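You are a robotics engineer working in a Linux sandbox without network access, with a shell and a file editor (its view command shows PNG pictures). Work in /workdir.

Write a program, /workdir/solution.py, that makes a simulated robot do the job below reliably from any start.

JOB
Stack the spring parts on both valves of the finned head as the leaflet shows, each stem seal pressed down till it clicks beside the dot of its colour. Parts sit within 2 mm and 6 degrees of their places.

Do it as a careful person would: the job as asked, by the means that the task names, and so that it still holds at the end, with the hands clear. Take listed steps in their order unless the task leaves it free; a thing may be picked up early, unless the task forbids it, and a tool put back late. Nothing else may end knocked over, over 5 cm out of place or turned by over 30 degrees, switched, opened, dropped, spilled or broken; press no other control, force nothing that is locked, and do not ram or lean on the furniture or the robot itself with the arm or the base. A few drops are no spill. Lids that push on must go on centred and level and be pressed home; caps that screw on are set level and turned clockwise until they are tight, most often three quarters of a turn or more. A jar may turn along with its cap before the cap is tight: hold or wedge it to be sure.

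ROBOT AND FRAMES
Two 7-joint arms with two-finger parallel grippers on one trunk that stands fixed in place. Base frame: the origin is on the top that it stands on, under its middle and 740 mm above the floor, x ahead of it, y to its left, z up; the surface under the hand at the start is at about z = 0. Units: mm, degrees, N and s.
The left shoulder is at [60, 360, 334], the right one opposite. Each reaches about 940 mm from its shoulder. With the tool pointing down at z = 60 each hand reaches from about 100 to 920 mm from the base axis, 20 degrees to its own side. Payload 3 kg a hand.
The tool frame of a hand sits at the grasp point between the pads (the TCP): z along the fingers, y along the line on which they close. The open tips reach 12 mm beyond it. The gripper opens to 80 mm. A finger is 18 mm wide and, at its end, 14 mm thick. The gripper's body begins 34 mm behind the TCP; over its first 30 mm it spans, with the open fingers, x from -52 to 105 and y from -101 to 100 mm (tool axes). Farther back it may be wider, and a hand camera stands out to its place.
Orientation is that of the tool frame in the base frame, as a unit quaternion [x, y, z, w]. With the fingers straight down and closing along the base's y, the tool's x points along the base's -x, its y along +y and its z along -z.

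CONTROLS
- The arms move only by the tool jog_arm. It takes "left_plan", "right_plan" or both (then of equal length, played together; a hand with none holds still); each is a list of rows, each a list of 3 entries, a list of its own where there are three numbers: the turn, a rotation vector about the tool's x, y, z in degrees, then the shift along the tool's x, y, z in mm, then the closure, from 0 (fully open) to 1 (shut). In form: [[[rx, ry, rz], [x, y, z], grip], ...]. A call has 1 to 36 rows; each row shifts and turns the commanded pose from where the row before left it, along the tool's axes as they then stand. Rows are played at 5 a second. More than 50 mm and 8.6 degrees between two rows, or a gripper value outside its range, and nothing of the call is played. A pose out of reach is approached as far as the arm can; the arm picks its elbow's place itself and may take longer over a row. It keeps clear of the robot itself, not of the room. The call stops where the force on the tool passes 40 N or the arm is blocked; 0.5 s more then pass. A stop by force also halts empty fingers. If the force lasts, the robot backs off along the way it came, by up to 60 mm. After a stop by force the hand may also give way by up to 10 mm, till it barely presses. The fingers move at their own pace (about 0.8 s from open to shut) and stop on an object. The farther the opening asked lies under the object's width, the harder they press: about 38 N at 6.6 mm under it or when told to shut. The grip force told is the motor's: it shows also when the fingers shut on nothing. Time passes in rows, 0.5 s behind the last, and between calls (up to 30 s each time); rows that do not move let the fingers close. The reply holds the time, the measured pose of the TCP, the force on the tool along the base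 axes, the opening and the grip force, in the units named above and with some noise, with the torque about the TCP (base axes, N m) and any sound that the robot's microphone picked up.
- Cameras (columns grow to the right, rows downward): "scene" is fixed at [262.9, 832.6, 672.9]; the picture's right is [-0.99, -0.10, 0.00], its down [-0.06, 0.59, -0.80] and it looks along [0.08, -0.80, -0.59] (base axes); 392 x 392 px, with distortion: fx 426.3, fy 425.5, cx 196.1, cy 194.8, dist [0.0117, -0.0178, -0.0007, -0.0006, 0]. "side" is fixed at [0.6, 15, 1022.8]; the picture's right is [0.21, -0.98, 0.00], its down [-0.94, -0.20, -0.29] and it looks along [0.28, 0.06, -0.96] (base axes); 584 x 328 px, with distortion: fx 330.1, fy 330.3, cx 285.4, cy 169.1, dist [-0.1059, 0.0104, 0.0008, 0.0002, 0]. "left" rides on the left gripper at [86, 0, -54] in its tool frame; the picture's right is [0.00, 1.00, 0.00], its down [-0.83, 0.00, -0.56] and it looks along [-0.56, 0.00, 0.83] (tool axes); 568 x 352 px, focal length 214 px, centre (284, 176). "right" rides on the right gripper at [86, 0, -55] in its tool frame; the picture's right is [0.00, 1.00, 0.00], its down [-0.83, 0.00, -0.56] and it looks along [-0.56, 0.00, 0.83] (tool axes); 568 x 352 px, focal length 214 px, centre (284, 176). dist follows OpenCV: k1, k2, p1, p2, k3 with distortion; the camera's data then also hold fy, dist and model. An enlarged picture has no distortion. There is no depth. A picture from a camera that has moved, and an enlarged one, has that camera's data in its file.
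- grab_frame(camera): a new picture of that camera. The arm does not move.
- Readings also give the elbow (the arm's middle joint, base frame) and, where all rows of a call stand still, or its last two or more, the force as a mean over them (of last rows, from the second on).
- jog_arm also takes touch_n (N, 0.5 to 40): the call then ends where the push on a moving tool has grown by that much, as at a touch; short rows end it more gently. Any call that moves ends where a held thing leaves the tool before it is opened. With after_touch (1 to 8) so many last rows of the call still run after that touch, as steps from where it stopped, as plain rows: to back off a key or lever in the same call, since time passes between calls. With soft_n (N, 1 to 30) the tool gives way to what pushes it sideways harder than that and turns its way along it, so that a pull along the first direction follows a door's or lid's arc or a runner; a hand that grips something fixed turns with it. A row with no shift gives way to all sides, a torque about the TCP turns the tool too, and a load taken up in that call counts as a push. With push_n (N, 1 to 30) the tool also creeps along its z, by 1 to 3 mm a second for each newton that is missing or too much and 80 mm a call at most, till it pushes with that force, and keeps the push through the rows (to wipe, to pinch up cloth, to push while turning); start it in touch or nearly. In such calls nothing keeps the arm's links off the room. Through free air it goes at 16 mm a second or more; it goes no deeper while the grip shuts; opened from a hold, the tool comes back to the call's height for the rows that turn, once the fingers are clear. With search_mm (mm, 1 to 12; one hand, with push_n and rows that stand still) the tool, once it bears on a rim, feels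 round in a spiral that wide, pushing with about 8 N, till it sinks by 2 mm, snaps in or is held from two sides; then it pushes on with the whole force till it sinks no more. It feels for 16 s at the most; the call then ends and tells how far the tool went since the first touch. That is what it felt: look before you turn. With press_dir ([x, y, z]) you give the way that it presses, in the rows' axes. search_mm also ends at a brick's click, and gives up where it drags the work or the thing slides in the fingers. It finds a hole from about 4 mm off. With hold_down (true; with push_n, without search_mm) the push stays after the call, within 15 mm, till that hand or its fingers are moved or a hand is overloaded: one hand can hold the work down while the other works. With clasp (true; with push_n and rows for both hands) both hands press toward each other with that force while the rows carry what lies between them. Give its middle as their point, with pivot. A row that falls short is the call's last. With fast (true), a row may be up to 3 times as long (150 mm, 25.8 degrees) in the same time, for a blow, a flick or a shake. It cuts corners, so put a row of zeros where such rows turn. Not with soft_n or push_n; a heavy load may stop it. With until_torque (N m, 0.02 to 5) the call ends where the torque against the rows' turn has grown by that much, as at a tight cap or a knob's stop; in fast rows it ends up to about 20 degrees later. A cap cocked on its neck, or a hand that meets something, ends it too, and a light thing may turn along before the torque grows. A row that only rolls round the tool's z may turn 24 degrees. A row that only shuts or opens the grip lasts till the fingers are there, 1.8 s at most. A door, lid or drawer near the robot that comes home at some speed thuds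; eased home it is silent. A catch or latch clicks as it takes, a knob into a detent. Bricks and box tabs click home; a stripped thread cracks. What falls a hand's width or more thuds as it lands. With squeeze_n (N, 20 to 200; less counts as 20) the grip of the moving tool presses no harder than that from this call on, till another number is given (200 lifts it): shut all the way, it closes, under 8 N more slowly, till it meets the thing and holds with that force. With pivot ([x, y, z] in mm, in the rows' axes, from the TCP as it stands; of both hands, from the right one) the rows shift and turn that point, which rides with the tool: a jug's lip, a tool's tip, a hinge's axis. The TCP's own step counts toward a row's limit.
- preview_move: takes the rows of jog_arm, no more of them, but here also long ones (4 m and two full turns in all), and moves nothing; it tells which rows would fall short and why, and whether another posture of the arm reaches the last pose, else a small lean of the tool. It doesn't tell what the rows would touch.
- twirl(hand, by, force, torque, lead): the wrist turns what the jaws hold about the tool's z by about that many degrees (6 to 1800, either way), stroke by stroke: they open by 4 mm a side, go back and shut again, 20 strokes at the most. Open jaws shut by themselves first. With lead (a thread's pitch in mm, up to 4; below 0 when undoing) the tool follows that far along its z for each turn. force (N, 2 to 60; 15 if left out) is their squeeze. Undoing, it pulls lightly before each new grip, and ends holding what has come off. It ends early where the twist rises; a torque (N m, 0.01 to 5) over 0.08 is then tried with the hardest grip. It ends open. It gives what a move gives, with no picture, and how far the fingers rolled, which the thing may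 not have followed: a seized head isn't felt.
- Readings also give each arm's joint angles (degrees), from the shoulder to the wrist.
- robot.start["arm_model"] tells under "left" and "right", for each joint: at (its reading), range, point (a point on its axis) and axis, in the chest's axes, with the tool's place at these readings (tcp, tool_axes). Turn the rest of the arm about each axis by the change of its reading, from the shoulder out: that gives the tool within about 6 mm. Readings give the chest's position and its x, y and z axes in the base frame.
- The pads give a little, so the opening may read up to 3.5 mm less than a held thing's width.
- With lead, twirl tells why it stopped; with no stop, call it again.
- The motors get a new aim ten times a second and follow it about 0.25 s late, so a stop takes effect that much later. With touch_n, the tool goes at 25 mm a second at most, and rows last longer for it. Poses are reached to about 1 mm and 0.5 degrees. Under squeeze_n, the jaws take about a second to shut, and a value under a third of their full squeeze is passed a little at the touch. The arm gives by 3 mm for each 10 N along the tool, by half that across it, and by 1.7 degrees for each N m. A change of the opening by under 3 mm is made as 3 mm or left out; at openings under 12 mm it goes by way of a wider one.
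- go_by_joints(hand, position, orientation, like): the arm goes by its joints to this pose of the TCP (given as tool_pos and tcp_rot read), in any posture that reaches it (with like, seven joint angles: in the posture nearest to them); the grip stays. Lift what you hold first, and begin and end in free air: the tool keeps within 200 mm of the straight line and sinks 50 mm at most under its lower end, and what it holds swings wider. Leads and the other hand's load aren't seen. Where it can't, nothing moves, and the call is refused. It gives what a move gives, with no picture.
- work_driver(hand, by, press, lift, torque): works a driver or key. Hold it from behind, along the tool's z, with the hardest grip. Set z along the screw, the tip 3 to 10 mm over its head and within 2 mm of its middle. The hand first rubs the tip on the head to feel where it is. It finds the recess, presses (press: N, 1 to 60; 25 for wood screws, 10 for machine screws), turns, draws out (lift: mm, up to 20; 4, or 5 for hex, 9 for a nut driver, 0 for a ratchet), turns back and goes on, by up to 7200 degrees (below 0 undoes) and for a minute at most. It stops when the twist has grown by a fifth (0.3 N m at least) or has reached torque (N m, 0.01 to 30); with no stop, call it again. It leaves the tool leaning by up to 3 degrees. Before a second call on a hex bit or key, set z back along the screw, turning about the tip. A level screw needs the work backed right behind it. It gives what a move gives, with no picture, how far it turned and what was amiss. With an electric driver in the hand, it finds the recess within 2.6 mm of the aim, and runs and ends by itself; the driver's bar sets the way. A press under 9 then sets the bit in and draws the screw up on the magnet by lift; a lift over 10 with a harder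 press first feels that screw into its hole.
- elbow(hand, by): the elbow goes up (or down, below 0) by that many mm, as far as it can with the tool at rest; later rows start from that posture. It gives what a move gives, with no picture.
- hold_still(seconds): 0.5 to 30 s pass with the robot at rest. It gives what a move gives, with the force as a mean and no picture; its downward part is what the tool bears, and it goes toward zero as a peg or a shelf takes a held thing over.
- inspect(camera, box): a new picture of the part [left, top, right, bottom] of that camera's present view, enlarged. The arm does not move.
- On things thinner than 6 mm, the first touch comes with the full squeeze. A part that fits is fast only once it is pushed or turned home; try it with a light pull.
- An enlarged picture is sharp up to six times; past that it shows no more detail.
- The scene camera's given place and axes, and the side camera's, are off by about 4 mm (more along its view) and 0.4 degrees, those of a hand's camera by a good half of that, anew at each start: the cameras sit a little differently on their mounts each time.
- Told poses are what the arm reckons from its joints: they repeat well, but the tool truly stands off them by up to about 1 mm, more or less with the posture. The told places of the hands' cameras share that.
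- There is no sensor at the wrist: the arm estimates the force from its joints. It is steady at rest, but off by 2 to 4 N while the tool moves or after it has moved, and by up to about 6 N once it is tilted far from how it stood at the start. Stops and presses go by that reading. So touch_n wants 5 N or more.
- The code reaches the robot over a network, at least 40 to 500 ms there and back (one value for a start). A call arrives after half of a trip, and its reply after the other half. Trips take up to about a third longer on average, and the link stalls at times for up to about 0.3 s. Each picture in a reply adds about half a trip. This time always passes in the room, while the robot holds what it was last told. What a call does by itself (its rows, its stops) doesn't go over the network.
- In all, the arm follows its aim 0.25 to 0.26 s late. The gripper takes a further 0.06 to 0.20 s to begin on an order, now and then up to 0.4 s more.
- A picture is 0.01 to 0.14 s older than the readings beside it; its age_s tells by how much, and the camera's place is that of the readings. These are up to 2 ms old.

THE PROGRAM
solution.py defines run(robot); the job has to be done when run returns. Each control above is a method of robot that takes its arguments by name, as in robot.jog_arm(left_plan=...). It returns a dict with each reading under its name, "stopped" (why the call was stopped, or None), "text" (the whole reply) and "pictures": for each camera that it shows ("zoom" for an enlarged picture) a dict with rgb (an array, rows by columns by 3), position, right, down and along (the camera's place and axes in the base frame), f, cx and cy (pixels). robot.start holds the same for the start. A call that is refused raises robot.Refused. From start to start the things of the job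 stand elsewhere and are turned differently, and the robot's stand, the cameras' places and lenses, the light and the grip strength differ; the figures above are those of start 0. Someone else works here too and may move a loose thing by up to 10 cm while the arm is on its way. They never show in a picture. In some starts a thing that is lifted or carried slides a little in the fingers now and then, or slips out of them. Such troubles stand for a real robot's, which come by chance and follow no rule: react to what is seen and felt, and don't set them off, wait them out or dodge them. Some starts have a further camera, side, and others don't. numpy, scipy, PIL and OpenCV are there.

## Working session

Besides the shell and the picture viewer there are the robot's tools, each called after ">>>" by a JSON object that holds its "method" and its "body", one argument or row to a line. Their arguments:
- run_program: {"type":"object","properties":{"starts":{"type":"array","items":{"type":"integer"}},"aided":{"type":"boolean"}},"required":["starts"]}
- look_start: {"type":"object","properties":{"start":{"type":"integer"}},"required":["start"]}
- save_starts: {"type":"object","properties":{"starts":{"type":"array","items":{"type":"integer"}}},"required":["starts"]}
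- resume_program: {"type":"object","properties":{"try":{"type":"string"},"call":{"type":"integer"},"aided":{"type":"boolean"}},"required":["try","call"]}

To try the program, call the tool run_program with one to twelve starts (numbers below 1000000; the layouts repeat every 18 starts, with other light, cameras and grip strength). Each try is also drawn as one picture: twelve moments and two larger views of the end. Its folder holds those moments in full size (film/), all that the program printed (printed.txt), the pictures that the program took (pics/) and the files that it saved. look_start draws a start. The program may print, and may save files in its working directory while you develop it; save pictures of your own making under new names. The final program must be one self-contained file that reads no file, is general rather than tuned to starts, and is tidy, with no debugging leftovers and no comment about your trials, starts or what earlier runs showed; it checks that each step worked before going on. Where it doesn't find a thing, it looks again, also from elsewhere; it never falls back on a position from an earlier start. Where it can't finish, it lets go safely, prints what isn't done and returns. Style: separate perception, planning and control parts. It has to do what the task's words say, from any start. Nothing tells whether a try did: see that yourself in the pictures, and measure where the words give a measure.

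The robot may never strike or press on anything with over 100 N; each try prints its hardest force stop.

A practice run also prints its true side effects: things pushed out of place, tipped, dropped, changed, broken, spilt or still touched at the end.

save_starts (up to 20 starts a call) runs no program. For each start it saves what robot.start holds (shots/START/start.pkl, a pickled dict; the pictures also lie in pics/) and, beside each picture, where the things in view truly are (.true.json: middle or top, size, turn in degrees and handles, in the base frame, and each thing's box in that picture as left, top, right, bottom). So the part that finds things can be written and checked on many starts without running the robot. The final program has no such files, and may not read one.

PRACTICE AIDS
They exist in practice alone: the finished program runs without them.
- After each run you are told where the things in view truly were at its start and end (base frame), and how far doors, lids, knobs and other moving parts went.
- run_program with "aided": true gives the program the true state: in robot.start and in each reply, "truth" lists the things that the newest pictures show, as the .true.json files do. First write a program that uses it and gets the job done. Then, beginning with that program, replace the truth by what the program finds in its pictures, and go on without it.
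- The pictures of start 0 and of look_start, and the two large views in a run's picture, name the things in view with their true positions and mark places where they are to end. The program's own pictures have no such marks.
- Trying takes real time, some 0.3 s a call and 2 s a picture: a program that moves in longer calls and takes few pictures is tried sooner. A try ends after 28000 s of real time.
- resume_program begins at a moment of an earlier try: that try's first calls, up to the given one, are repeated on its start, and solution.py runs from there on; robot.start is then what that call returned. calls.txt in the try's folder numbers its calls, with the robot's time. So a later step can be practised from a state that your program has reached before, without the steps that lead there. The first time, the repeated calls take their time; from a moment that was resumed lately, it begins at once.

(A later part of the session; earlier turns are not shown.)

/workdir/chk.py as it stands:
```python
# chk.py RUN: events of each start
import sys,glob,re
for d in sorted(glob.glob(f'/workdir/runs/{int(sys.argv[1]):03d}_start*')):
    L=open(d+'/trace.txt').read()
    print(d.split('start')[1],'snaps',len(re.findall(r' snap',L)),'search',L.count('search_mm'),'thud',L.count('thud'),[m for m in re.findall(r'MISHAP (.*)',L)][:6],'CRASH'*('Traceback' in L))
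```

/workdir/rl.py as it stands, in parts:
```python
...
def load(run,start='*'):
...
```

```bash
cd /workdir && python chk.py 39 | grep -v '\[\] $'; grep -n -B3 -A4 "stuck" runs/039_start135/trace.txt | cut -c1-170 | head -40; python - <<'E'
import pickle
it=pickle.load(open('/workdir/runs/039_start135/log.pkl','rb'))
for i,(n,k,r,_) in enumerate(it,1):
    if n=='go_by_joints' or (n=='jog_arm' and 'short' in r['text']):
        h=k.get('hand') or ('left' if 'left_plan' in k else 'right')
        print(i,n,h,k.get('position'),r[h+'_tool_pos'],r[h+'_joint angles'],r['stopped'],r['text'][:260].replace('\n',' | '))
E
```

```text
131 snaps 2 search 0 thud 0 ['#229 the inner spring slipped out of the fingers'] 
134 snaps 2 search 0 thud 0 ["#24 the head isn't where it was"] 
135 snaps 2 search 0 thud 0 ['#360 the left arm is stuck', '#375 the left arm is stuck', '#428 the right hand was stopped on its way'] 
127-   #354 head OK s 0.86 [170.67 -98.92  57.97] -164.89 px 2.8
128-   #355 fit outer spring OK s 0.64 t 0.43 [198.71 -91.34  80.65] lean 0.3 px 4.9
129-STEP spring retainer red #355 t [389.7]
130:!! MISHAP #360 the left arm is stuck
131- survey left #363
132-   #368 head OK s 0.90 [171.37 -98.78  57.95] -164.84 px 2.4
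133-   #369 tray s 0.71 [249.98 110.92   0.  ] 90.2 d [0.16 0.43 0.  ]
134-   #370 tray s 0.80 [ 247.47 -350.74    0.  ] -100.9 d [-0.14  0.63  0.  ]
135:!! MISHAP #375 the left arm is stuck
136- survey left #378
137-   #383 head OK s 0.90 [171.15 -98.93  57.97] -164.87 px 2.4
138-   #384 tray s 0.71 [249.71 110.68   0.  ] 90.3 d [-0.28 -0.23  0.  ]
139-   #385 tray s 0.78 [ 247.25 -350.8     0.  ] -100.8 d [-0.22 -0.06  0.  ]
4 go_by_joints right [480.0, -400.0, 500.0] [479.8, -399.8, 500.0] [-7.1, -24.4, 1.3, 119.1, 0.6, 85.4, -5.9] None time: 4.5 | left_tool_pos: [556.9, 48.4, 419.7] | left_tcp_rot: [0.0, 1.0, 0.0, 0.0] | left_contact_force: [-0.4, -0.6, -1.1] | left_ft_torque: [-0.15, 0.05, 0.11] | left_grip_width: 80.0 | left_gripper_force: 0.1 | left_joint angles: [27.2, 4.4, 5.1, 100.1, -0.4, 75.5, 32.
37 go_by_joints left [480.0, 400.0, 500.0] [479.9, 400.2, 500.3] [10.4, -25.1, -12.4, 119.0, -5.3, 85.6, -0.3] None time: 39.9 | left_tool_pos: [479.9, 400.2, 500.3] | left_tcp_rot: [-0.001, 1.0, 0.001, 0.0] | left_contact_force: [-0.3, 0.1, 1.2] | left_ft_torque: [-0.18, 0.02, 0.25] | left_grip_width: 80.0 | left_gripper_force: 0.1 | left_joint angles: [10.4, -25.1, -12.4, 119.0, -5.3, 
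206 go_by_joints right [480.0, -400.0, 500.0] [480.3, -399.6, 500.4] [-9.0, -24.4, 2.9, 119.0, 1.1, 85.3, -6.4] None time: 237.8 | left_tool_pos: [480.1, 400.1, 499.8] | left_tcp_rot: [-0.002, 1.0, 0.001, 0.0] | left_contact_force: [0.3, -0.9, -0.1] | left_ft_torque: [-0.13, 0.03, 0.06] | left_grip_width: 80.0 | left_gripper_force: 0.1 | left_joint angles: [10.4, -25.1, -12.4, 119.0, -5.3
360 go_by_joints left [480.0, 400.0, 500.0] [565.5, 311.8, 484.1] [-74.9, 24.3, 103.3, 96.5, -35.8, 105.2, -32.0] stopped (left hand): the force on the tool passed its limit at 40 N (the readings are from after the stop); the commanded pose is now the measured one time: 402.5 | left_tool_pos: [565.5, 311.8, 484.1] | left_tcp_rot: [0.495, 0.852, 0.103, -0.138] | left_contact_force: [1.6, -0.6, -0.9] | left_ft_torque: [-0.14, 0.24, 0.06] | left_grip_width: 37.6 | left_gripper_force: 0.1 | left_joint angles: [-74.9, 24.3, 103.3, 96.5, -
375 go_by_joints left [480.0, 400.0, 500.0] [516.5, 289.0, 452.9] [-77.6, 36.2, 104.0, 100.5, -17.0, 107.1, 41.5] stopped (left hand): the arm was blocked (hand on something outside); the commanded pose is now the measured one time: 422.8 | left_tool_pos: [516.5, 289.0, 452.9] | left_tcp_rot: [-0.077, 0.974, -0.038, -0.212] | left_contact_force: [0.6, 0.4, -0.6] | left_ft_torque: [-0.35, 0.18, 0.02] | left_grip_width: 37.6 | left_gripper_force: 0.1 | left_joint angles: [-77.6, 36.2, 104.0, 100.5,
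390 go_by_joints left [480.0, 400.0, 500.0] [479.9, 399.0, 499.8] [9.9, -25.1, -12.0, 119.0, -4.9, 85.5, -0.7] None time: 443.4 | left_tool_pos: [479.9, 399.0, 499.8] | left_tcp_rot: [0.001, 1.0, -0.002, 0.001] | left_contact_force: [0.1, -1.4, 0.9] | left_ft_torque: [0.01, 0.05, 0.11] | left_grip_width: 37.6 | left_gripper_force: 0.1 | left_joint angles: [9.9, -25.1, -12.0, 119.0, -4.9,
427 jog_arm right None [186.8, -19.6, 149.3] [-5.0, -55.0, 84.5, 156.4, 69.6, 60.7, 52.3] None time: 487.0 | left_tool_pos: [480.3, 399.4, 499.8] | left_tcp_rot: [0.001, 1.0, -0.002, 0.001] | left_contact_force: [-0.6, 0.3, -0.2] | left_ft_torque: [-0.26, 0.08, 0.19] | left_grip_width: 37.6 | left_gripper_force: 0.1 | left_joint angles: [9.8, -25.1, -12.0, 119.0, -4.
```

```bash
cd /workdir && python - <<'E'
import pickle
it=pickle.load(open('/workdir/runs/039_start135/log.pkl','rb'))
for i in list(range(352,364))+list(range(371,378))+list(range(386,391)):
    n,k,r,_=it[i-1]
    if 'left_tool_pos' in r: print(i,n,len(k.get('left_plan',[])),r['time'],r['left_tool_pos'],r['left_tcp_rot'],r['left_joint angles'],'elbow',r['left_elbow'],r['stopped'],r.get('heard'))
print(it[359][2]['text'])
print(it[374][2]['text'][-600:])
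E
ls runs/039_start135/film; grep -l "stuck" runs/*/trace.txt
```

```text
352 jog_arm 2 388.6 [199.8, -92.0, 158.0] [0.26, 0.966, -0.003, -0.001] [-13.0, 50.4, 85.1, 137.4, -63.5, 58.7, 85.2] elbow [320.0, 336.1, 529.9] None None
353 hold_still 0 389.7 [199.6, -92.0, 158.0] [0.26, 0.966, -0.003, -0.001] [-12.9, 50.4, 85.1, 137.4, -63.5, 58.7, 85.2] elbow [319.9, 334.9, 530.0] None None
357 jog_arm 6 395.5 [289.9, -0.2, 360.5] [-0.002, 0.993, 0.001, -0.122] [-44.2, 56.2, 115.1, 129.5, -35.0, 85.2, 90.3] elbow [286.2, 476.1, 539.0] None None
358 hold_still 0 396.7 [290.1, -0.3, 360.5] [-0.001, 0.993, 0.002, -0.122] [-44.1, 56.2, 115.0, 129.4, -35.0, 85.3, 90.3] elbow [287.0, 474.9, 539.1] None None
359 jog_arm 11 399.5 [479.8, 400.3, 498.9] [0.002, 1.0, -0.003, -0.005] [-81.6, 75.4, 133.1, 112.4, -54.8, 121.1, 46.6] elbow [162.0, 640.1, 468.0] None None
360 go_by_joints 0 402.5 [565.5, 311.8, 484.1] [0.495, 0.852, 0.103, -0.138] [-74.9, 24.3, 103.3, 96.5, -35.8, 105.2, -32.0] elbow [167.0, 447.7, 630.0] stopped (left hand): the force on the tool passed its limit at 40 N (the readings are from after the stop); the commanded pose is now the measured one None
362 jog_arm 10 405.1 [289.5, -0.7, 359.5] [-0.001, 0.993, 0.002, -0.122] [-83.6, 22.5, 140.7, 131.9, -2.1, 73.2, 60.9] elbow [118.9, 415.8, 649.8] None None
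363 hold_still 0 406.3 [289.6, -0.6, 359.6] [0.001, 0.992, 0.0, -0.123] [-83.6, 22.6, 140.6, 132.0, -2.1, 73.0, 60.7] elbow [119.0, 417.0, 650.0] None None
372 jog_arm 1 414.2 [289.8, 0.0, 359.7] [-0.004, 0.992, 0.0, -0.123] [-83.7, 22.8, 140.6, 132.1, -2.1, 72.9, 61.2] elbow [119.1, 418.1, 650.0] None None
373 hold_still 0 415.4 [289.8, 0.0, 359.7] [-0.004, 0.992, 0.0, -0.123] [-83.7, 22.8, 140.6, 132.1, -2.1, 72.9, 61.2] elbow [119.1, 418.1, 650.0] None None
374 jog_arm 11 418.3 [480.9, 399.0, 502.0] [0.003, 1.0, 0.0, 0.002] [-107.2, 50.0, 130.7, 115.9, -36.2, 99.5, 28.6] elbow [58.1, 577.0, 578.2] None None
375 go_by_joints 0 422.8 [516.5, 289.0, 452.9] [-0.077, 0.974, -0.038, -0.212] [-77.6, 36.2, 104.0, 100.5, -17.0, 107.1, 41.5] elbow [175.1, 508.9, 601.0] stopped (left hand): the arm was blocked (hand on something outside); the commanded pose is now the measured one None
377 jog_arm 9 425.3 [289.7, -0.4, 359.2] [-0.001, 0.993, 0.001, -0.12] [-71.5, 27.7, 130.5, 131.9, -8.8, 73.6, 66.8] elbow [151.0, 434.0, 639.1] None None
387 jog_arm 1 433.6 [290.2, 0.1, 360.4] [0.004, 0.992, 0.0, -0.125] [-71.2, 27.8, 130.1, 131.6, -8.3, 74.1, 66.0] elbow [151.9, 433.9, 638.0] None None
388 hold_still 0 434.8 [290.2, 0.1, 360.4] [0.004, 0.992, 0.0, -0.125] [-71.2, 27.8, 130.1, 131.6, -8.4, 74.0, 66.1] elbow [151.9, 433.9, 638.0] None None
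389 jog_arm 11 438.3 [478.3, 399.3, 501.5] [0.001, 1.0, 0.001, 0.001] [-100.0, 57.1, 130.2, 115.4, -41.8, 104.9, 34.3] elbow [81.1, 604.0, 550.0] None None
390 go_by_joints 0 443.4 [479.9, 399.0, 499.8] [0.001, 1.0, -0.002, 0.001] [9.9, -25.1, -12.0, 119.0, -4.9, 85.5, -0.7] elbow [3.1, 387.1, 654.1] None None
time: 402.5
left_tool_pos: [565.5, 311.8, 484.1]
left_tcp_rot: [0.495, 0.852, 0.103, -0.138]
left_contact_force: [1.6, -0.6, -0.9]
left_ft_torque: [-0.14, 0.24, 0.06]
left_grip_width: 37.6
left_gripper_force: 0.1
left_joint angles: [-74.9, 24.3, 103.3, 96.5, -35.8, 105.2, -32.0]
left_elbow: [167.0, 447.7, 630.0]
right_tool_pos: [480.2, -400.4, 500.5]
right_tcp_rot: [0.001, 1.0, -0.001, 0.001]
right_contact_force: [0.8, 0.7, -2.1]
right_ft_torque: [0.01, -0.03, -0.16]
right_grip_width: 23.4
right_gripper_force: 0.1
right_joint angles: [-9.0, -24.4, 2.8, 119.0, 1.1, 85.3, -6.4]
right_elbow: [5.9, -347.0, 656.0]
chest position: [-0.1, -0.0, 333.9]
chest axes: [[1.0, -0.0001, 0.0], [0.0001, 1.0, 0.0], [0.0, 0.0, 1.0]]
stops so far: 2, the hardest at 40 N
stopped (left hand): the force on the tool passed its limit at 40 N (the readings are from after the stop); the commanded pose is now the measured one
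_rot: [0.001, 1.0, -0.001, 0.0]
right_contact_force: [-1.1, -0.1, -1.8]
right_ft_torque: [0.21, -0.15, 0.19]
right_grip_width: 23.4
right_gripper_force: 0.1
right_joint angles: [-8.9, -24.4, 2.8, 119.2, 1.1, 85.2, -6.4]
right_elbow: [5.9, -347.0, 656.0]
the left wrist leant on something, up to 126 N
chest position: [-0.1, -0.0, 333.9]
chest axes: [[1.0, 0.0, 0.0], [0.0, 1.0, 0.0], [0.0, 0.0, 1.0]]
hardest press of base, trunk or arm so far: 125 N
stops so far: 3, the hardest at 40 N
stopped (left hand): the arm was blocked (hand on something outside); the commanded pose is now the measured one
00_0s.png
01_26s.png
02_49s.png
03_79s.png
04_103s.png
05_138s.png
06_173s.png
07_219s.png
08_271s.png
09_354s.png
10_438s.png
11_532s.png
runs/039_start135/trace.txt
```

View /workdir/runs/039_start135/film.png

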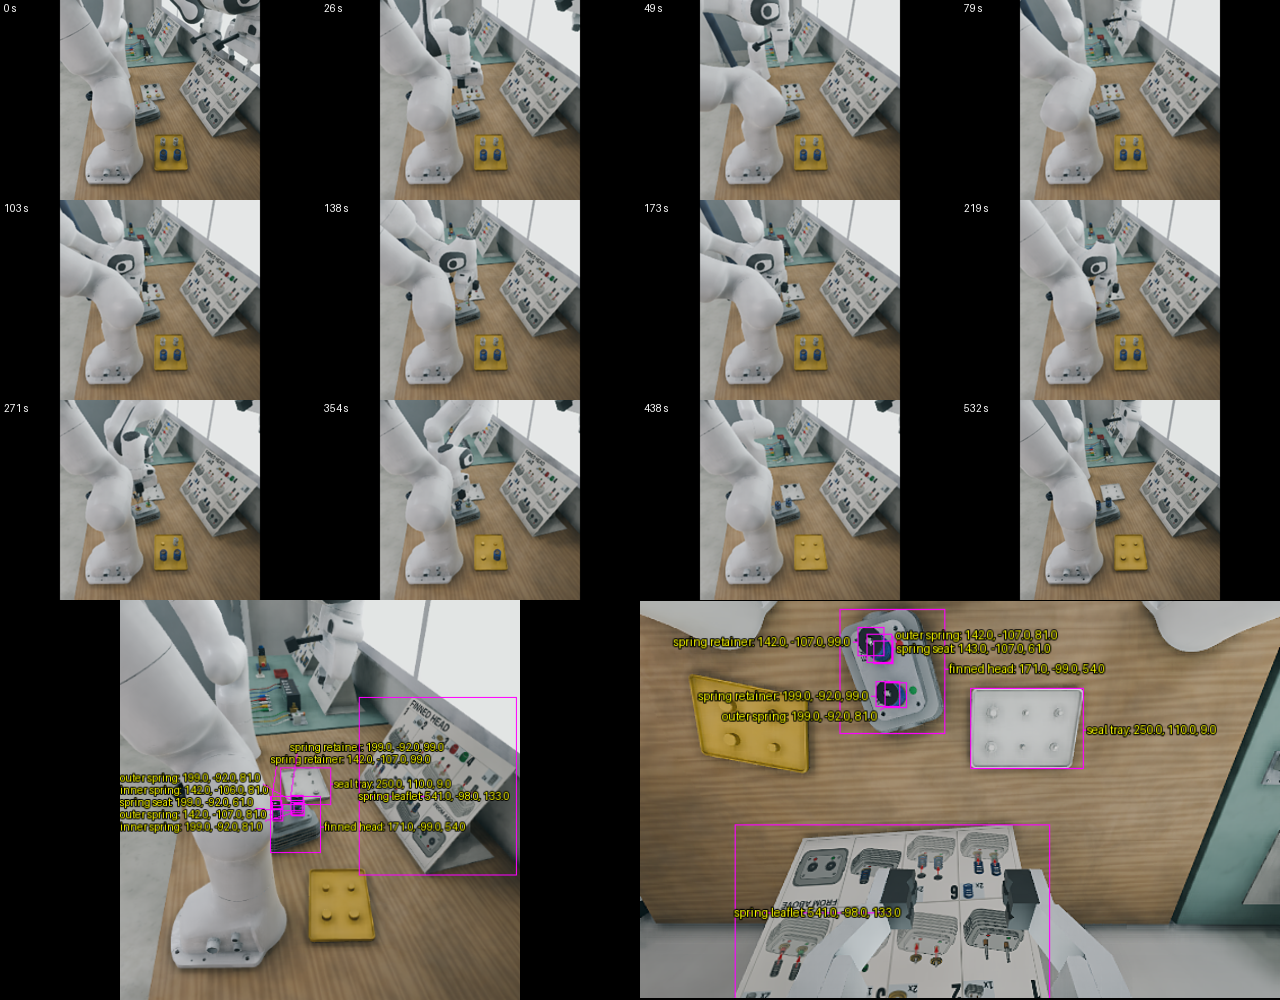

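```bash
cd /workdir && cat mk.sh && wc -l src/*.py && cat src/e_arm.py
```

```text
#!/bin/sh
# mk.sh final | mk.sh [chance of an injected drop per carry]
cd /workdir
if [ "$1" = final ]; then cat src/[a-y]_*.py > solution.py; else cat src/[a-z]_*.py | sed "s/__INJECT__/${1:-0}/; s/__WHICH__/$2/; s/__STEPS__/${3:-:}/g" > solution.py; fi
python -c "import solution" && wc -l solution.py
  108 src/a_geometry.py
  257 src/b_models.py
  458 src/c_fit.py
  435 src/d_plan.py
  200 src/e_arm.py
  434 src/f_job.py
  108 src/z_dev.py
 2000 total

# ======================================================================================
# Control
# ======================================================================================

class Mishap(Exception):
    """Something didn't go as planned; a new look may mend it."""


class Arm:
    """One arm with its gripper and its camera."""

    GIVE = 0.3                                  # mm for each N along the tool
    ROWS = 36                                   # the most in one call

    def __init__(self, robot, name):
        self.robot, self.name = robot, name
        self.side = 1 if name == "right" else -1
        self.heard = ""                         # the sounds since this was last cleared
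        self.read(robot.start)
        self.aim = self.pose                    # the pose that it was last told
        self.opening = FULL_OPENING             # the opening that it was last told
        self.posture = list(robot.start[f"{name}_joint angles"])
        first = View(robot.start["pictures"][name])
        self.mount = self.pose.inv() @ first.told
        self.cast = colour_cast(first, self.pose, self.width)
        self.correction = None                  # of the camera's told pose, once it is calibrated
        self.held = None                        # the part in the fingers, in the tool's frame
        self.mishaps = 0                        # since it took that part

    def read(self, reply):
        self.pose = Pose(reply[f"{self.name}_tool_pos"], Rotation.from_quat(reply[f"{self.name}_tcp_rot"]).as_matrix())
        self.width, self.squeeze = reply[f"{self.name}_grip_width"], reply[f"{self.name}_gripper_force"]
        self.heard += str(reply.get("heard") or "")

    @property
    def shape(self):
        return hand_shape(self.width, self.held)

    def plan(self, poses):
        steps = [a.inv() @ b for a, b in zip([self.aim] + poses, poses)]
        closure = 1 - self.opening / FULL_OPENING
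        return {f"{self.name}_plan": [[rotvec(step.R).tolist(), step.p.tolist(), closure] for step in steps]}

    def play(self, poses, **options):
        """Play the poses, up to a stop. Gives the last reply."""
        poses = poses or [self.aim]
        for first in range(0, len(poses), self.ROWS):
            chunk = poses[first:first + self.ROWS]
            reply = self.robot.jog_arm(**self.plan(chunk), **options)
            self.read(reply)
            self.aim = self.pose if reply["stopped"] else chunk[-1]
            if reply["stopped"]:
                break
        self.check_hold()
        return reply

    def check_hold(self):
        """Raise a mishap, with the fingers open, if they have lost their part."""
        if self.held and not self.grips(self.held):
            self.settle()                       # a part that only slides is soon held again
        if self.held and not self.grips(self.held):
            name = self.held.kind.name
            self.let_go()
            raise Mishap(f"the {name} slipped out of the fingers")

    def grips(self, held):
        """Whether the fingers' opening and force are those of holding a part like this."""
        fits = self.width > 3 if is_askew(held) else -4.5 < self.width - 2 * held.kind.shape.radius < 1.5
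        return fits and self.squeeze > 1.5

    def move(self, *stops, **options):
        """Go through the stops. Tells whether it got there."""
        if self.play(path(self.aim, list(stops), self.side, 25 if self.held else 45), **options)["stopped"]:
            return False
        if norm(self.pose.p - stops[-1].p) > 3:
            self.settle()
        return norm(self.pose.p - stops[-1].p) < 8

    def go(self, *stops, **options):
        if not self.move(*stops, **options):
            raise Mishap(f"the {self.name} hand was stopped on its way")

    def way_to(self, goal, obstacles, then=(), opening=None):
        """A clear way to the goal that the arm can follow, and go on from through further stops."""
        shape = hand_shape(opening, self.held) if opening else self.shape
        for way in ways(self.aim, goal, self.side, shape, obstacles):
            poses = path(self.aim, way + list(then), self.side, 70, 25) or [self.aim]
            stride = (len(poses) - 1) // self.ROWS + 1
            verdict = self.robot.preview_move(**self.plan(poses[(len(poses) - 1) % stride::stride]))["text"]
            if "every row is in reach" in verdict:
                return way
            if "no clear posture" in verdict:
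                break
        return None

    def follow(self, way):
        """Follow a way; where it goes down among the things, by feel."""
        high = [stop.p[2] > DECK_Z + STEM_TOP + 10 for stop in way]
        last = max(np.flatnonzero(high), default=-1)
        if last >= 0:
            self.go(*way[:last + 1])
        if way[last + 1:]:
            self.go(*way[last + 1:], touch_n=9)

    def travel(self, goal, obstacles, then=(), opening=None):
        """Go to the goal and come to rest there, if there is a way. Tells whether there was."""
        way = self.way_to(goal, obstacles, then, opening)
        if way:
            self.opening = opening or self.opening
            self.follow(way)
            self.settle()
        return bool(way)

    def unwind(self, goal):
        """Go by the joints to a pose high in free air, into a posture that is far from their ends."""
        self.read(self.robot.go_by_joints(hand=self.name, position=goal.p.tolist(), like=self.posture,
                                          orientation=Rotation.from_matrix(goal.R).as_quat().tolist()))
        self.aim = self.pose
        self.check_hold()
        if norm(self.pose.p - goal.p) > 20:
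            raise Mishap(f"the {self.name} arm is stuck")

    def park(self):
        """Take the hand out of the other one's way, unless it is there."""
        goal = parking_pose(self.side)
        if norm(self.pose.p - goal.p) > 20:
            self.move(goal)
            self.unwind(goal)

    def settle(self):
        """Let the arm come to rest. Further moves count from where it truly is."""
        self.read(self.robot.hold_still(seconds=0.6))
        self.aim = self.pose

    def push(self, force, seconds, **options):
        """Push straight down with that force."""
        reply = self.play([self.aim] * int(5 * seconds), push_n=force, press_dir=(-self.aim.R[2]).tolist(), **options)
        self.aim = self.pose.shifted(-Z * self.GIVE * max(reply[f"{self.name}_contact_force"][2], 0))
        return reply

    def set_jaws(self, opening):
        self.opening = min(opening, FULL_OPENING)
        self.play([self.aim] * 2)

    def tighten(self, kind):
        """Shut the fingers all the way, unless that would squash the part: it is soft, and has no peg in it."""
        if self.opening and not (kind.soft and self.width < 2 * kind.shape.radius - 1.1):
            self.set_jaws(0)
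            self.settle()

    def grip(self, part, square=True):
        """Shut the fingers on the part. They centre it, and square it if it is nearly so."""
        kind, pose, before = part.kind, self.pose.inv() @ part.pose, self.opening
        axis = unit(pose.axis * (1, 0, 1)) if square else pose.axis
        held = Part(kind, Pose(pose.p * (1, 0, 1), swing(pose.axis, axis) @ pose.R))
        width = 2 * kind.shape.radius if square else kind.shape.height
        self.set_jaws(width - 2.5 if kind.soft else 0)
        self.settle()
        self.tighten(kind)
        if not self.grips(held):
            self.set_jaws(before)
            raise Mishap(f"the fingers missed the {kind.name}")
        self.held, self.mishaps = held, 0

    def feel_way(self, *stops):
        """Go gently through the stops, and creep over the last bit; a touch just short of the end will do."""
        goal = stops[-1]
        if self.move(*stops[:-1], goal.shifted(-3 * goal.axis), touch_n=8):
            self.settle()
            self.play(path(self.aim, [goal], self.side, 0.6), touch_n=8)
        short = (goal.p - self.pose.p) @ goal.axis
        if norm(self.pose.p - goal.p) > 2.5:
            raise Mishap(f"the {self.name} hand met something")
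        if short > 0.6:                         # fingers that rest on something can't shut
            self.move(self.aim.shifted(-(0.4 + (self.aim.p - self.pose.p) @ goal.axis) * goal.axis))

    def let_go(self):
        held, self.held = self.held, None
        self.set_jaws(max(self.width, 2 * half_width(held)) + 8)

    def view(self, picture, screens):
        hand = [(Boxes(finger_boxes(self.width)), self.pose)]
        return View(picture, self.correction or Pose(), self.cast, hand + screens)

    def look(self):
        return self.view(self.robot.grab_frame(camera=self.name)["pictures"][self.name], [])

    def zoom(self, point, radius, screens):
        """An enlarged view of what lies within the radius of the point, or None if it is out of sight."""
        whole = self.robot.start["pictures"][self.name]
        size = vec(*np.shape(whole["rgb"])[1::-1])
        q = (self.pose @ self.mount).inv() @ point
        middle = vec(whole["cx"], whole["cy"]) + whole["f"] * q[:2] / max(q[2], 1.0)
        if np.any(middle < 0) or np.any(middle > size):
            return None
        half = size / 2 * np.clip(2 * radius * whole["f"] * norm(q) / q[2] ** 2 / size[1], 1 / 6, 1)
        middle = np.clip(middle, half, size - half)
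        reply = self.robot.inspect(camera=self.name, box=[*(middle - half), *(middle + half)])
        return self.view(reply["pictures"]["zoom"], screens)
```

```bash
cd /workdir && cat src/f_job.py
```

```text
class Lookout:
    """Aims the cameras and keeps the scene up to date."""

    def __init__(self, scene):
        self.scene = scene
        self.overviews = {}                     # for each arm, a view of the table with no part astray, and its parts

    def sight_head(self, arm, guess, reach):
        """A view of the head's deck, and the head's pose if it is within reach of the guess."""
        screens = [(part.kind.shape, guess @ part.pose) for part in self.scene.stacked]
        if arm.held:
            screens.append((arm.held.kind.shape, arm.pose @ arm.held.pose))
        view = arm.zoom(guess.p, 58 + reach / 2, screens)
        if arm.correction:
            return view, view and fit_head(view, at_height(guess, DECK_Z), reach, 0.3)
        return view, view and fit_head(view, guess, reach, 3.0)

    def track_head(self, arm, reach=8):
        view, head = self.sight_head(arm, self.scene.head, reach)
        if not head:
            raise Mishap("the head isn't where it was")
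        self.scene.head = head
        return view, head

    def sight(self, arm, kind, guesses, reach, doubt, screens, least=0.45, either_way_up=False):
        """The pose of a part of this kind near the guesses, or None."""
        places = np.array([guess.p for guess in guesses])
        view = arm.zoom(places.mean(0), kind.shape.extent + reach + norm(np.ptp(places, axis=0)) / 2, screens)
        if not view:
            return None
        fit = locate(kind.shape, guesses, view, reach, doubt)
        if either_way_up:
            fit = right_side_up(kind.shape, fit.pose, [view])
        return recognised(kind, fit, [view], least, kind.least_tint)

    def sight_again(self, arm, part):
        """The pose of a loose part, if it is still about where it was."""
        guesses = spun(part.kind.shape, part.pose)
        pose = self.sight(arm, part.kind, guesses, 8, ON_ITS_LEVEL, self.scene.screens(but=part), 0.35)
        return pose and Pose(pose.p, part.pose.R)

    def sight_offered(self, arm, giver):
        """The pose of the part that the other hand holds out, or None."""
        part = giver.held.carried(giver.pose)
        return self.sight(arm, part.kind, spun(part.kind.shape, part.pose), 6, leeway(1.5, 3),
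                          [(Boxes(finger_boxes(giver.width)), giver.pose)], 0.3)

    def sight_on_valve(self, arm, kind, colour):
        """The pose of a part of this kind on the valve, in its place or somewhat higher, or None."""
        guesses = [pose for rise in (0, 6, 12)
                   for pose in spun(kind.shape, Pose(self.scene.on_valve(colour, kind.place + rise)))]
        return self.sight(arm, kind, guesses, 4, leeway((0.2, 0.2, 4), 3), self.scene.screens(), either_way_up=True)

    def track_held(self, arm):
        """Note where the held part is now. Tells whether it sits otherwise than was thought."""
        kind, before = arm.held.kind, arm.pose @ arm.held.pose
        guesses = [guess for tilt in (0, -8, 8, -16, 16)
                   for guess in spun(kind.shape, before.turned(arm.pose.R[:, 1] * tilt))]
        view = arm.zoom(before.p, kind.shape.extent + 6, self.scene.screens())
        fit = locate(kind.shape, guesses, view, 8, leeway((0.6, 0.5, 4), (1, 5, 1), arm.pose.R))
        fit = right_side_up(kind.shape, fit.pose, [view])
        moved = norm(fit.pose.p - before.p) > 1.5 or angle_between(fit.pose.axis, before.axis) > 2.5
        if fit.score < max(0.4, agreement(kind.shape, before, view) + 0.05 * moved):
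            return False
        arm.held = Part(kind, arm.pose.inv() @ Pose(fit.pose.p, fit.pose.R if moved else before.R))
        return moved

    def aim(self, arm, pose):
        """Take the hand to a pose to look from. Tells whether there was room and a way."""
        obstacles = self.scene.obstacles()
        return clearance(arm.shape, [pose], obstacles) > 15 and arm.travel(pose, obstacles)

    def find_head(self, arm, view):
        heads = (self.sight_head(arm, guess, 12)[1] for guess in head_guesses(view, self.scene.leaflet)[:4])
        return next(filter(None, heads), None)

    def spots(self, view, cue, kind):
        return likely_spots(view, cue, kind, self.scene.head, self.scene.leaflet, self.scene.parts())

    def stray_spots(self, arm, view, kind):
        """Where a part of this kind may be that has left its peg, the likeliest first."""
        spots, likeness = [self.scene.handled[kind]], view.likeness(kind)
        earlier, parts = self.overviews.get(arm, (None, []))
        if earlier and norm(earlier.camera.p - view.camera.p) < 10:
            spots += self.spots(view, view.change(earlier, parts + self.scene.parts()), kind)[:2]
        spots += self.spots(view, likeness, kind)[:3]
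        spots += [self.scene.on_valve(colour, kind.place + 6) for colour in VALVES]
        spots += self.spots(view, 2 * likeness * view.detail(), kind)[:2]
        return [spot for spot in spots if spot[1] * arm.side > -170]

    def find_stock(self, arm, view, kind, count):
        """Look for parts of this kind that stand on their pegs, till the scene has count of them."""
        scene = self.scene
        for spot in self.spots(view, view.likeness(kind), kind)[:7]:
            free = all(norm((part.pose.p - spot)[:2]) > part.kind.shape.radius for part in scene.loose)
            if free and spot[2] < DECK_Z and len(scene.of_kind(kind)) < count:
                pose = self.sight(arm, kind, spun(kind.shape, Pose(spot)), 12, ON_ITS_LEVEL, scene.screens())
                if pose:
                    scene.loose.append(Part(kind, at_height(settled(kind.shape, pose), kind.stock_z)))

    def find_trays(self, arm):
        """Look for each tray where it was, then under its parts."""
        scene = self.scene
        for tray in TRAYS:
            for guess in filter(None, [scene.trays.get(tray)] + tray_guesses(tray, scene.loose)[:2]):
                view = arm.zoom(guess.p, 115, scene.screens())
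                fit = view and locate(tray, [guess], view, 5, leeway((5, 5, 0.01), 0.01))
                if fit and fit.score > 0.5:
                    scene.trays[tray] = fit.pose
                    break

    def examine(self, arm, kind, spot):
        """Look for a part of this kind near the spot, however it lies, from near and from two sides."""
        scene, views, lines = self.scene, [], []
        for pose, line in close_up_poses(scene, spot, arm.side, arm.mount.p):
            if len(views) < 2 and all(angle_between(line, other) > 35 for other in lines) and self.aim(arm, pose):
                views.append(arm.zoom(spot, kind.shape.extent + 22, scene.screens()))
                views[-1].heed_only(kind)
                lines.append(line)
        for _ in range(3 if len(views) == 2 else 0):
            fit = pin_down(kind.shape, spot, views, lambda point: scene.room_for(kind, point))
            twin = scene.twin(Part(kind, fit.pose))
            if not twin:
                if recognised(kind, fit, views, 0.4, kind.sure_tint):
                    scene.loose.append(Part(kind, settled(kind.shape, fit.pose)))
                return
            for view in views:
                view.blot_out(view.edge_field, twin.points)

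    def survey(self, arm, wanted):
        """Find the leaflet, the head and the wanted parts: a list of kinds, the next one first."""
        scene, leaflet, head, examined = self.scene, None, None, []

        def missing(kind):
            return len(scene.of_kind(kind)) < wanted.count(kind)

        poses = survey_poses()
        for pose in poses:
            if not self.aim(arm, pose):
                continue
            view = arm.look()
            leaflet = leaflet or find_leaflet(view)
            scene.leaflet = leaflet or scene.leaflet
            head = head or scene.leaflet and self.find_head(arm, view)
            if not head:
                continue
            scene.head = head
            if not wanted:
                return
            for kind in sorted(set(wanted) - set(scene.handled), key=lambda kind: -kind.shape.extent):
                self.find_stock(arm, view, kind, wanted.count(kind))
            self.find_trays(arm)
            kind = wanted[0]
            if kind in scene.handled and not arm.held:
                for spot in self.stray_spots(arm, view, kind):
                    if missing(kind) and all(norm(spot - other) > 12 for other in examined):
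                        examined.append(spot)
                        self.examine(arm, kind, spot)
            if arm.held or not missing(kind):
                if pose is poses[0]:
                    self.overviews[arm] = view, scene.parts()
                return
        if not head or not scene.of_kind(wanted[0]):
            raise Mishap(f"the {wanted[0].name if head else 'head'} can't be found")

    def calibrate(self, arm):
        """Learn where the camera truly sits, by looking at the head from several sides."""
        sightings = []
        for group in calibration_poses(self.scene, arm.side):
            if any(self.aim(arm, pose) for pose in group):
                sightings.append(self.track_head(arm, 12))
        if len(sightings) < 4:
            raise Mishap("the head can't be seen from enough sides")
        correction, misfit = calibrate(sightings)
        if misfit > 0.45:
            raise Mishap("the head moved while it was looked at")
        arm.correction = correction


class Job:
    """The leaflet's steps, one part at a time, each with the arm that reaches across to it."""

    MOVES, MISHAPS = 60, 11                     # the most that one step may take

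    def __init__(self, robot):
        self.robot = robot
        self.arms = [Arm(robot, name) for name in ("left", "right")]
        self.arm = self.arms[0]                 # the working one; the other is parked
        self.scene = Scene()
        self.lookout = Lookout(self.scene)
        self.todo = list(STEPS)
        self.surveyed = self.clicked = False

    @property
    def other(self):
        return next(arm for arm in self.arms if arm is not self.arm)

    def do(self):
        for arm in self.arms:
            arm.move(at_height(arm.aim, 420))
        while self.todo:
            self.do_step(*self.todo[0])
            self.todo.pop(0)

    def do_step(self, kind, colour):
        """Make one move after another till a part of this kind is seen in its place on that valve."""
        self.scene.tried, self.clicked, mishaps = [], False, 0
        for _ in range(self.MOVES):
            try:
                self.advance(kind, colour)
            except (Mishap, self.robot.Refused) as mishap:
                print(f"Looking again: {mishap}")
                self.surveyed, mishaps = False, mishaps + 1
                self.arm.mishaps += 1
            if self.tick_off(kind, colour):
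                return
            if mishaps > self.MISHAPS:
                break
        raise Mishap(f"the {kind.name} can't be brought home")

    def advance(self, kind, colour):
        """Make the one move that comes next, as things stand."""
        held = self.arm.held
        self.other.park()
        if not all(arm.correction for arm in self.arms):
            self.calibrate()
        elif not (self.surveyed and (held or self.scene.of_kind(kind))):
            self.survey()
        elif not held:
            self.fetch(kind)
        elif self.arm.mishaps > 1:              # the part may have shifted in the fingers unseen
            self.set_down()
        elif is_stackable(held):
            self.stack(colour)
        elif not (is_passable(held) and self.hand_over()):
            self.set_down()

    def tick_off(self, kind, colour):
        """Tells whether a part of this kind is home on that valve, and notes it as stacked."""
        scene = self.scene
        for part in scene.of_kind(kind):
            if scene.is_home(part, colour) and (self.clicked or kind not in SEALS.values()):
                scene.loose.remove(part)
                scene.stacked.append(part.carried(scene.head.inv()))
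                return True
        return False

    def withdraw(self):
        """Take the working hand up and away from the things."""
        arm = self.arm
        if arm.aim.p[2] < DECK_Z + 100:
            arm.move(arm.aim.shifted(Z * 55))
        if not arm.travel(survey_poses()[0], self.scene.obstacles()):
            arm.move(at_height(arm.aim, 340))
            arm.unwind(survey_poses()[0])

    def change_arms(self):
        self.withdraw()
        self.arm.park()
        self.arm = self.other

    def calibrate(self):
        if self.arm.correction:
            self.change_arms()
        self.withdraw()
        self.lookout.survey(self.arm, [])
        self.lookout.calibrate(self.arm)

    def survey(self):
        """Look the table over. If that fails, it is the other hand's turn: it sees things from another side."""
        self.withdraw()
        wanted = [kind for kind, _ in self.todo]
        try:
            self.lookout.survey(self.arm, wanted[1:] if self.arm.held else wanted)
        except Mishap:
            if not self.arm.held:
                self.change_arms()
            raise
        self.surveyed = True

    def approach(self, kind):
        """Bring a hand over a part of this kind. Gives the part and the grasp."""
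        scene = self.scene
        for part in scene.of_kind(kind):
            for arm in sorted(self.arms, key=lambda arm: -arm.side * part.pose.p[1] - 100 * (arm is self.arm)):
                if arm is not self.arm and grasps(scene, part, arm.side):
                    self.change_arms()
                    self.survey()
                for grasp in grasps(scene, part, arm.side) if arm is self.arm else []:
                    if arm.travel(grasp.lead_in[0], scene.obstacles(), grasp.lead_in[1:], grasp.opening):
                        return part, grasp
        scene.loose.clear()
        raise Mishap(f"no hand can get at the {kind.name}")

    def fetch(self, kind):
        """Take up a part of this kind, after a last look at it from near."""
        part, grasp = self.approach(kind)
        arm, scene = self.arm, self.scene
        pose = self.lookout.sight_again(arm, part)
        scene.handled[kind] = part.pose.p
        if not pose:
            scene.loose.clear()
            raise Mishap(f"the {kind.name} isn't where it was")
        scene.loose.remove(part)
        stops = [stop.shifted(pose.p - part.pose.p) for stop in grasp.lead_in[1:]]
        scene.tried.append(stops[-1])
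        arm.feel_way(*stops)
        arm.grip(grasp.held.carried(stops[-1]), not is_askew(grasp.held))
        arm.go(arm.aim.shifted(Z * 55))

    def set_down(self):
        """Lower the held part by feel onto the table, where it can be taken in a better way."""
        arm, scene = self.arm, self.scene
        for tool in resting_places(scene, arm.held, arm.side):
            if arm.travel(tool.shifted(Z * 50), scene.obstacles(), [tool]):
                arm.move(tool.shifted(-Z), touch_n=7)
                scene.handled[arm.held.kind] = arm.pose @ arm.held.pose.p
                arm.let_go()
                self.surveyed = False
                return
        raise Mishap(f"there is no room to set the {arm.held.kind.name} down")

    def meet(self, giver, taker):
        """Hold the part out before the other hand. Tells whether both got there."""
        obstacles, opening = self.scene.obstacles(), 2 * giver.held.kind.shape.radius + 12
        for give, take in meetings(giver.held, giver.side):
            near = take.shifted(-50 * take.axis)
            if giver.travel(give, obstacles) and taker.travel(near, obstacles, [take], opening):
                return True
        return False

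    def hand_over(self):
        """Let the other hand take the held part the right way up. Tells whether it could."""
        giver, taker, kind = self.arm, self.other, self.arm.held.kind
        try:
            pose = self.meet(giver, taker) and self.lookout.sight_offered(taker, giver)
            if pose:
                take = Pose(pose.p - kind.take * taker.aim.axis, taker.aim.R)
                taker.feel_way(take.shifted(-25 * take.axis), take)
                taker.grip(Part(kind, pose))
                giver.let_go()
                self.arm = taker
            return bool(pose)
        finally:
            idle = self.other
            idle.move(idle.aim.shifted(-70 * idle.aim.axis))
            idle.park()
            self.arm.unwind(survey_poses()[0])

    def carry(self, colour):
        """Bring the held part over the valve. Gives the tool's yaw there."""
        arm, scene, kind = self.arm, self.scene, self.arm.held.kind
        for yaw in place_yaws(scene, arm.held, colour, arm.side):
            over, home = (holding_at(arm.held, scene.on_valve(colour, height), yaw)
                          for height in (hover_height(kind), release_height(arm.held)))
            if arm.travel(over, scene.obstacles(), [home]):
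                return yaw
        raise Mishap(f"there is no way to the valve for the {kind.name}")

    def lower(self, holding):
        """Take the held part down the valve by feel. holding(height) is the tool's pose on the way."""
        arm, kind = self.arm, self.arm.held.kind
        arm.go(holding(hover_height(kind)), holding(kind.entry + 4), touch_n=7)
        arm.settle()
        arm.go(holding(kind.entry + 3))
        if arm.opening:
            arm.move(holding(kind.entry - 4), touch_n=7)
        goal = holding(release_height(arm.held))
        for _ in range(2):
            arm.tighten(kind)
            if arm.move(goal, touch_n=14) or arm.pose.p[2] < goal.p[2] + kind.drop:
                return
        if kind not in SEALS.values():
            arm.push(8, 1, search_mm=2)
            if arm.pose.p[2] > goal.p[2] + kind.drop:
                raise Mishap(f"the {kind.name} doesn't go on")

    def click(self, colour):
        """Press the held seal till it clicks. That takes a firm grip, and one high on the seal."""
        arm, kind = self.arm, self.arm.held.kind
        for force, regrip in ((25, False), (28, False), (30, True), (30, True)):
            if "snap" in arm.heard:
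                break
            if regrip:
                seal = Part(kind, Pose(self.scene.on_valve(colour, kind.place + 3)))
                arm.let_go()
                arm.go(at_height(arm.aim, seal.pose.p[2] + kind.hold), touch_n=8)
                arm.grip(seal)
            arm.tighten(kind)
            arm.push(force, 2.4)
        self.clicked = "snap" in arm.heard
        if not self.clicked:
            raise Mishap(f"the {kind.name} didn't click")

    def stack(self, colour):
        """Put the held part on the valve, and see that it is in its place."""
        arm, scene, kind = self.arm, self.scene, self.arm.held.kind
        yaw = self.carry(colour)
        self.lookout.track_head(arm)
        if self.lookout.track_held(arm):
            return
        scene.handled[kind] = scene.on_valve(colour, kind.place)
        arm.heard = ""
        self.lower(lambda height: holding_at(arm.held, scene.on_valve(colour, height), yaw))
        if kind in SEALS.values():
            self.click(colour)
        arm.let_go()
        arm.go(at_height(arm.aim, DECK_Z + 100))
        arm.settle()
        self.lookout.track_head(arm)
        pose = self.lookout.sight_on_valve(arm, kind, colour)
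        if not pose or not scene.is_home(Part(kind, pose), colour):
            raise Mishap(f"the {kind.name} isn't seen in its place")
        scene.loose.append(Part(kind, pose))

    def finish(self):
        """Leave nothing in the fingers, and take the hand away."""
        for move in (self.withdraw, self.set_down, self.withdraw) if self.arm.held else (self.withdraw,):
            with suppress(Mishap, self.robot.Refused):
                move()


def run(robot):
    """Do the job, or tell what is left of it."""
    job = Job(robot)
    try:
        job.do()
    except (Mishap, robot.Refused) as trouble:
        print(f"Giving up: {trouble}. Not done:",
              ", ".join(f"{kind.name} by the {colour} dot" for kind, colour in job.todo))
    finally:
        job.finish()
```

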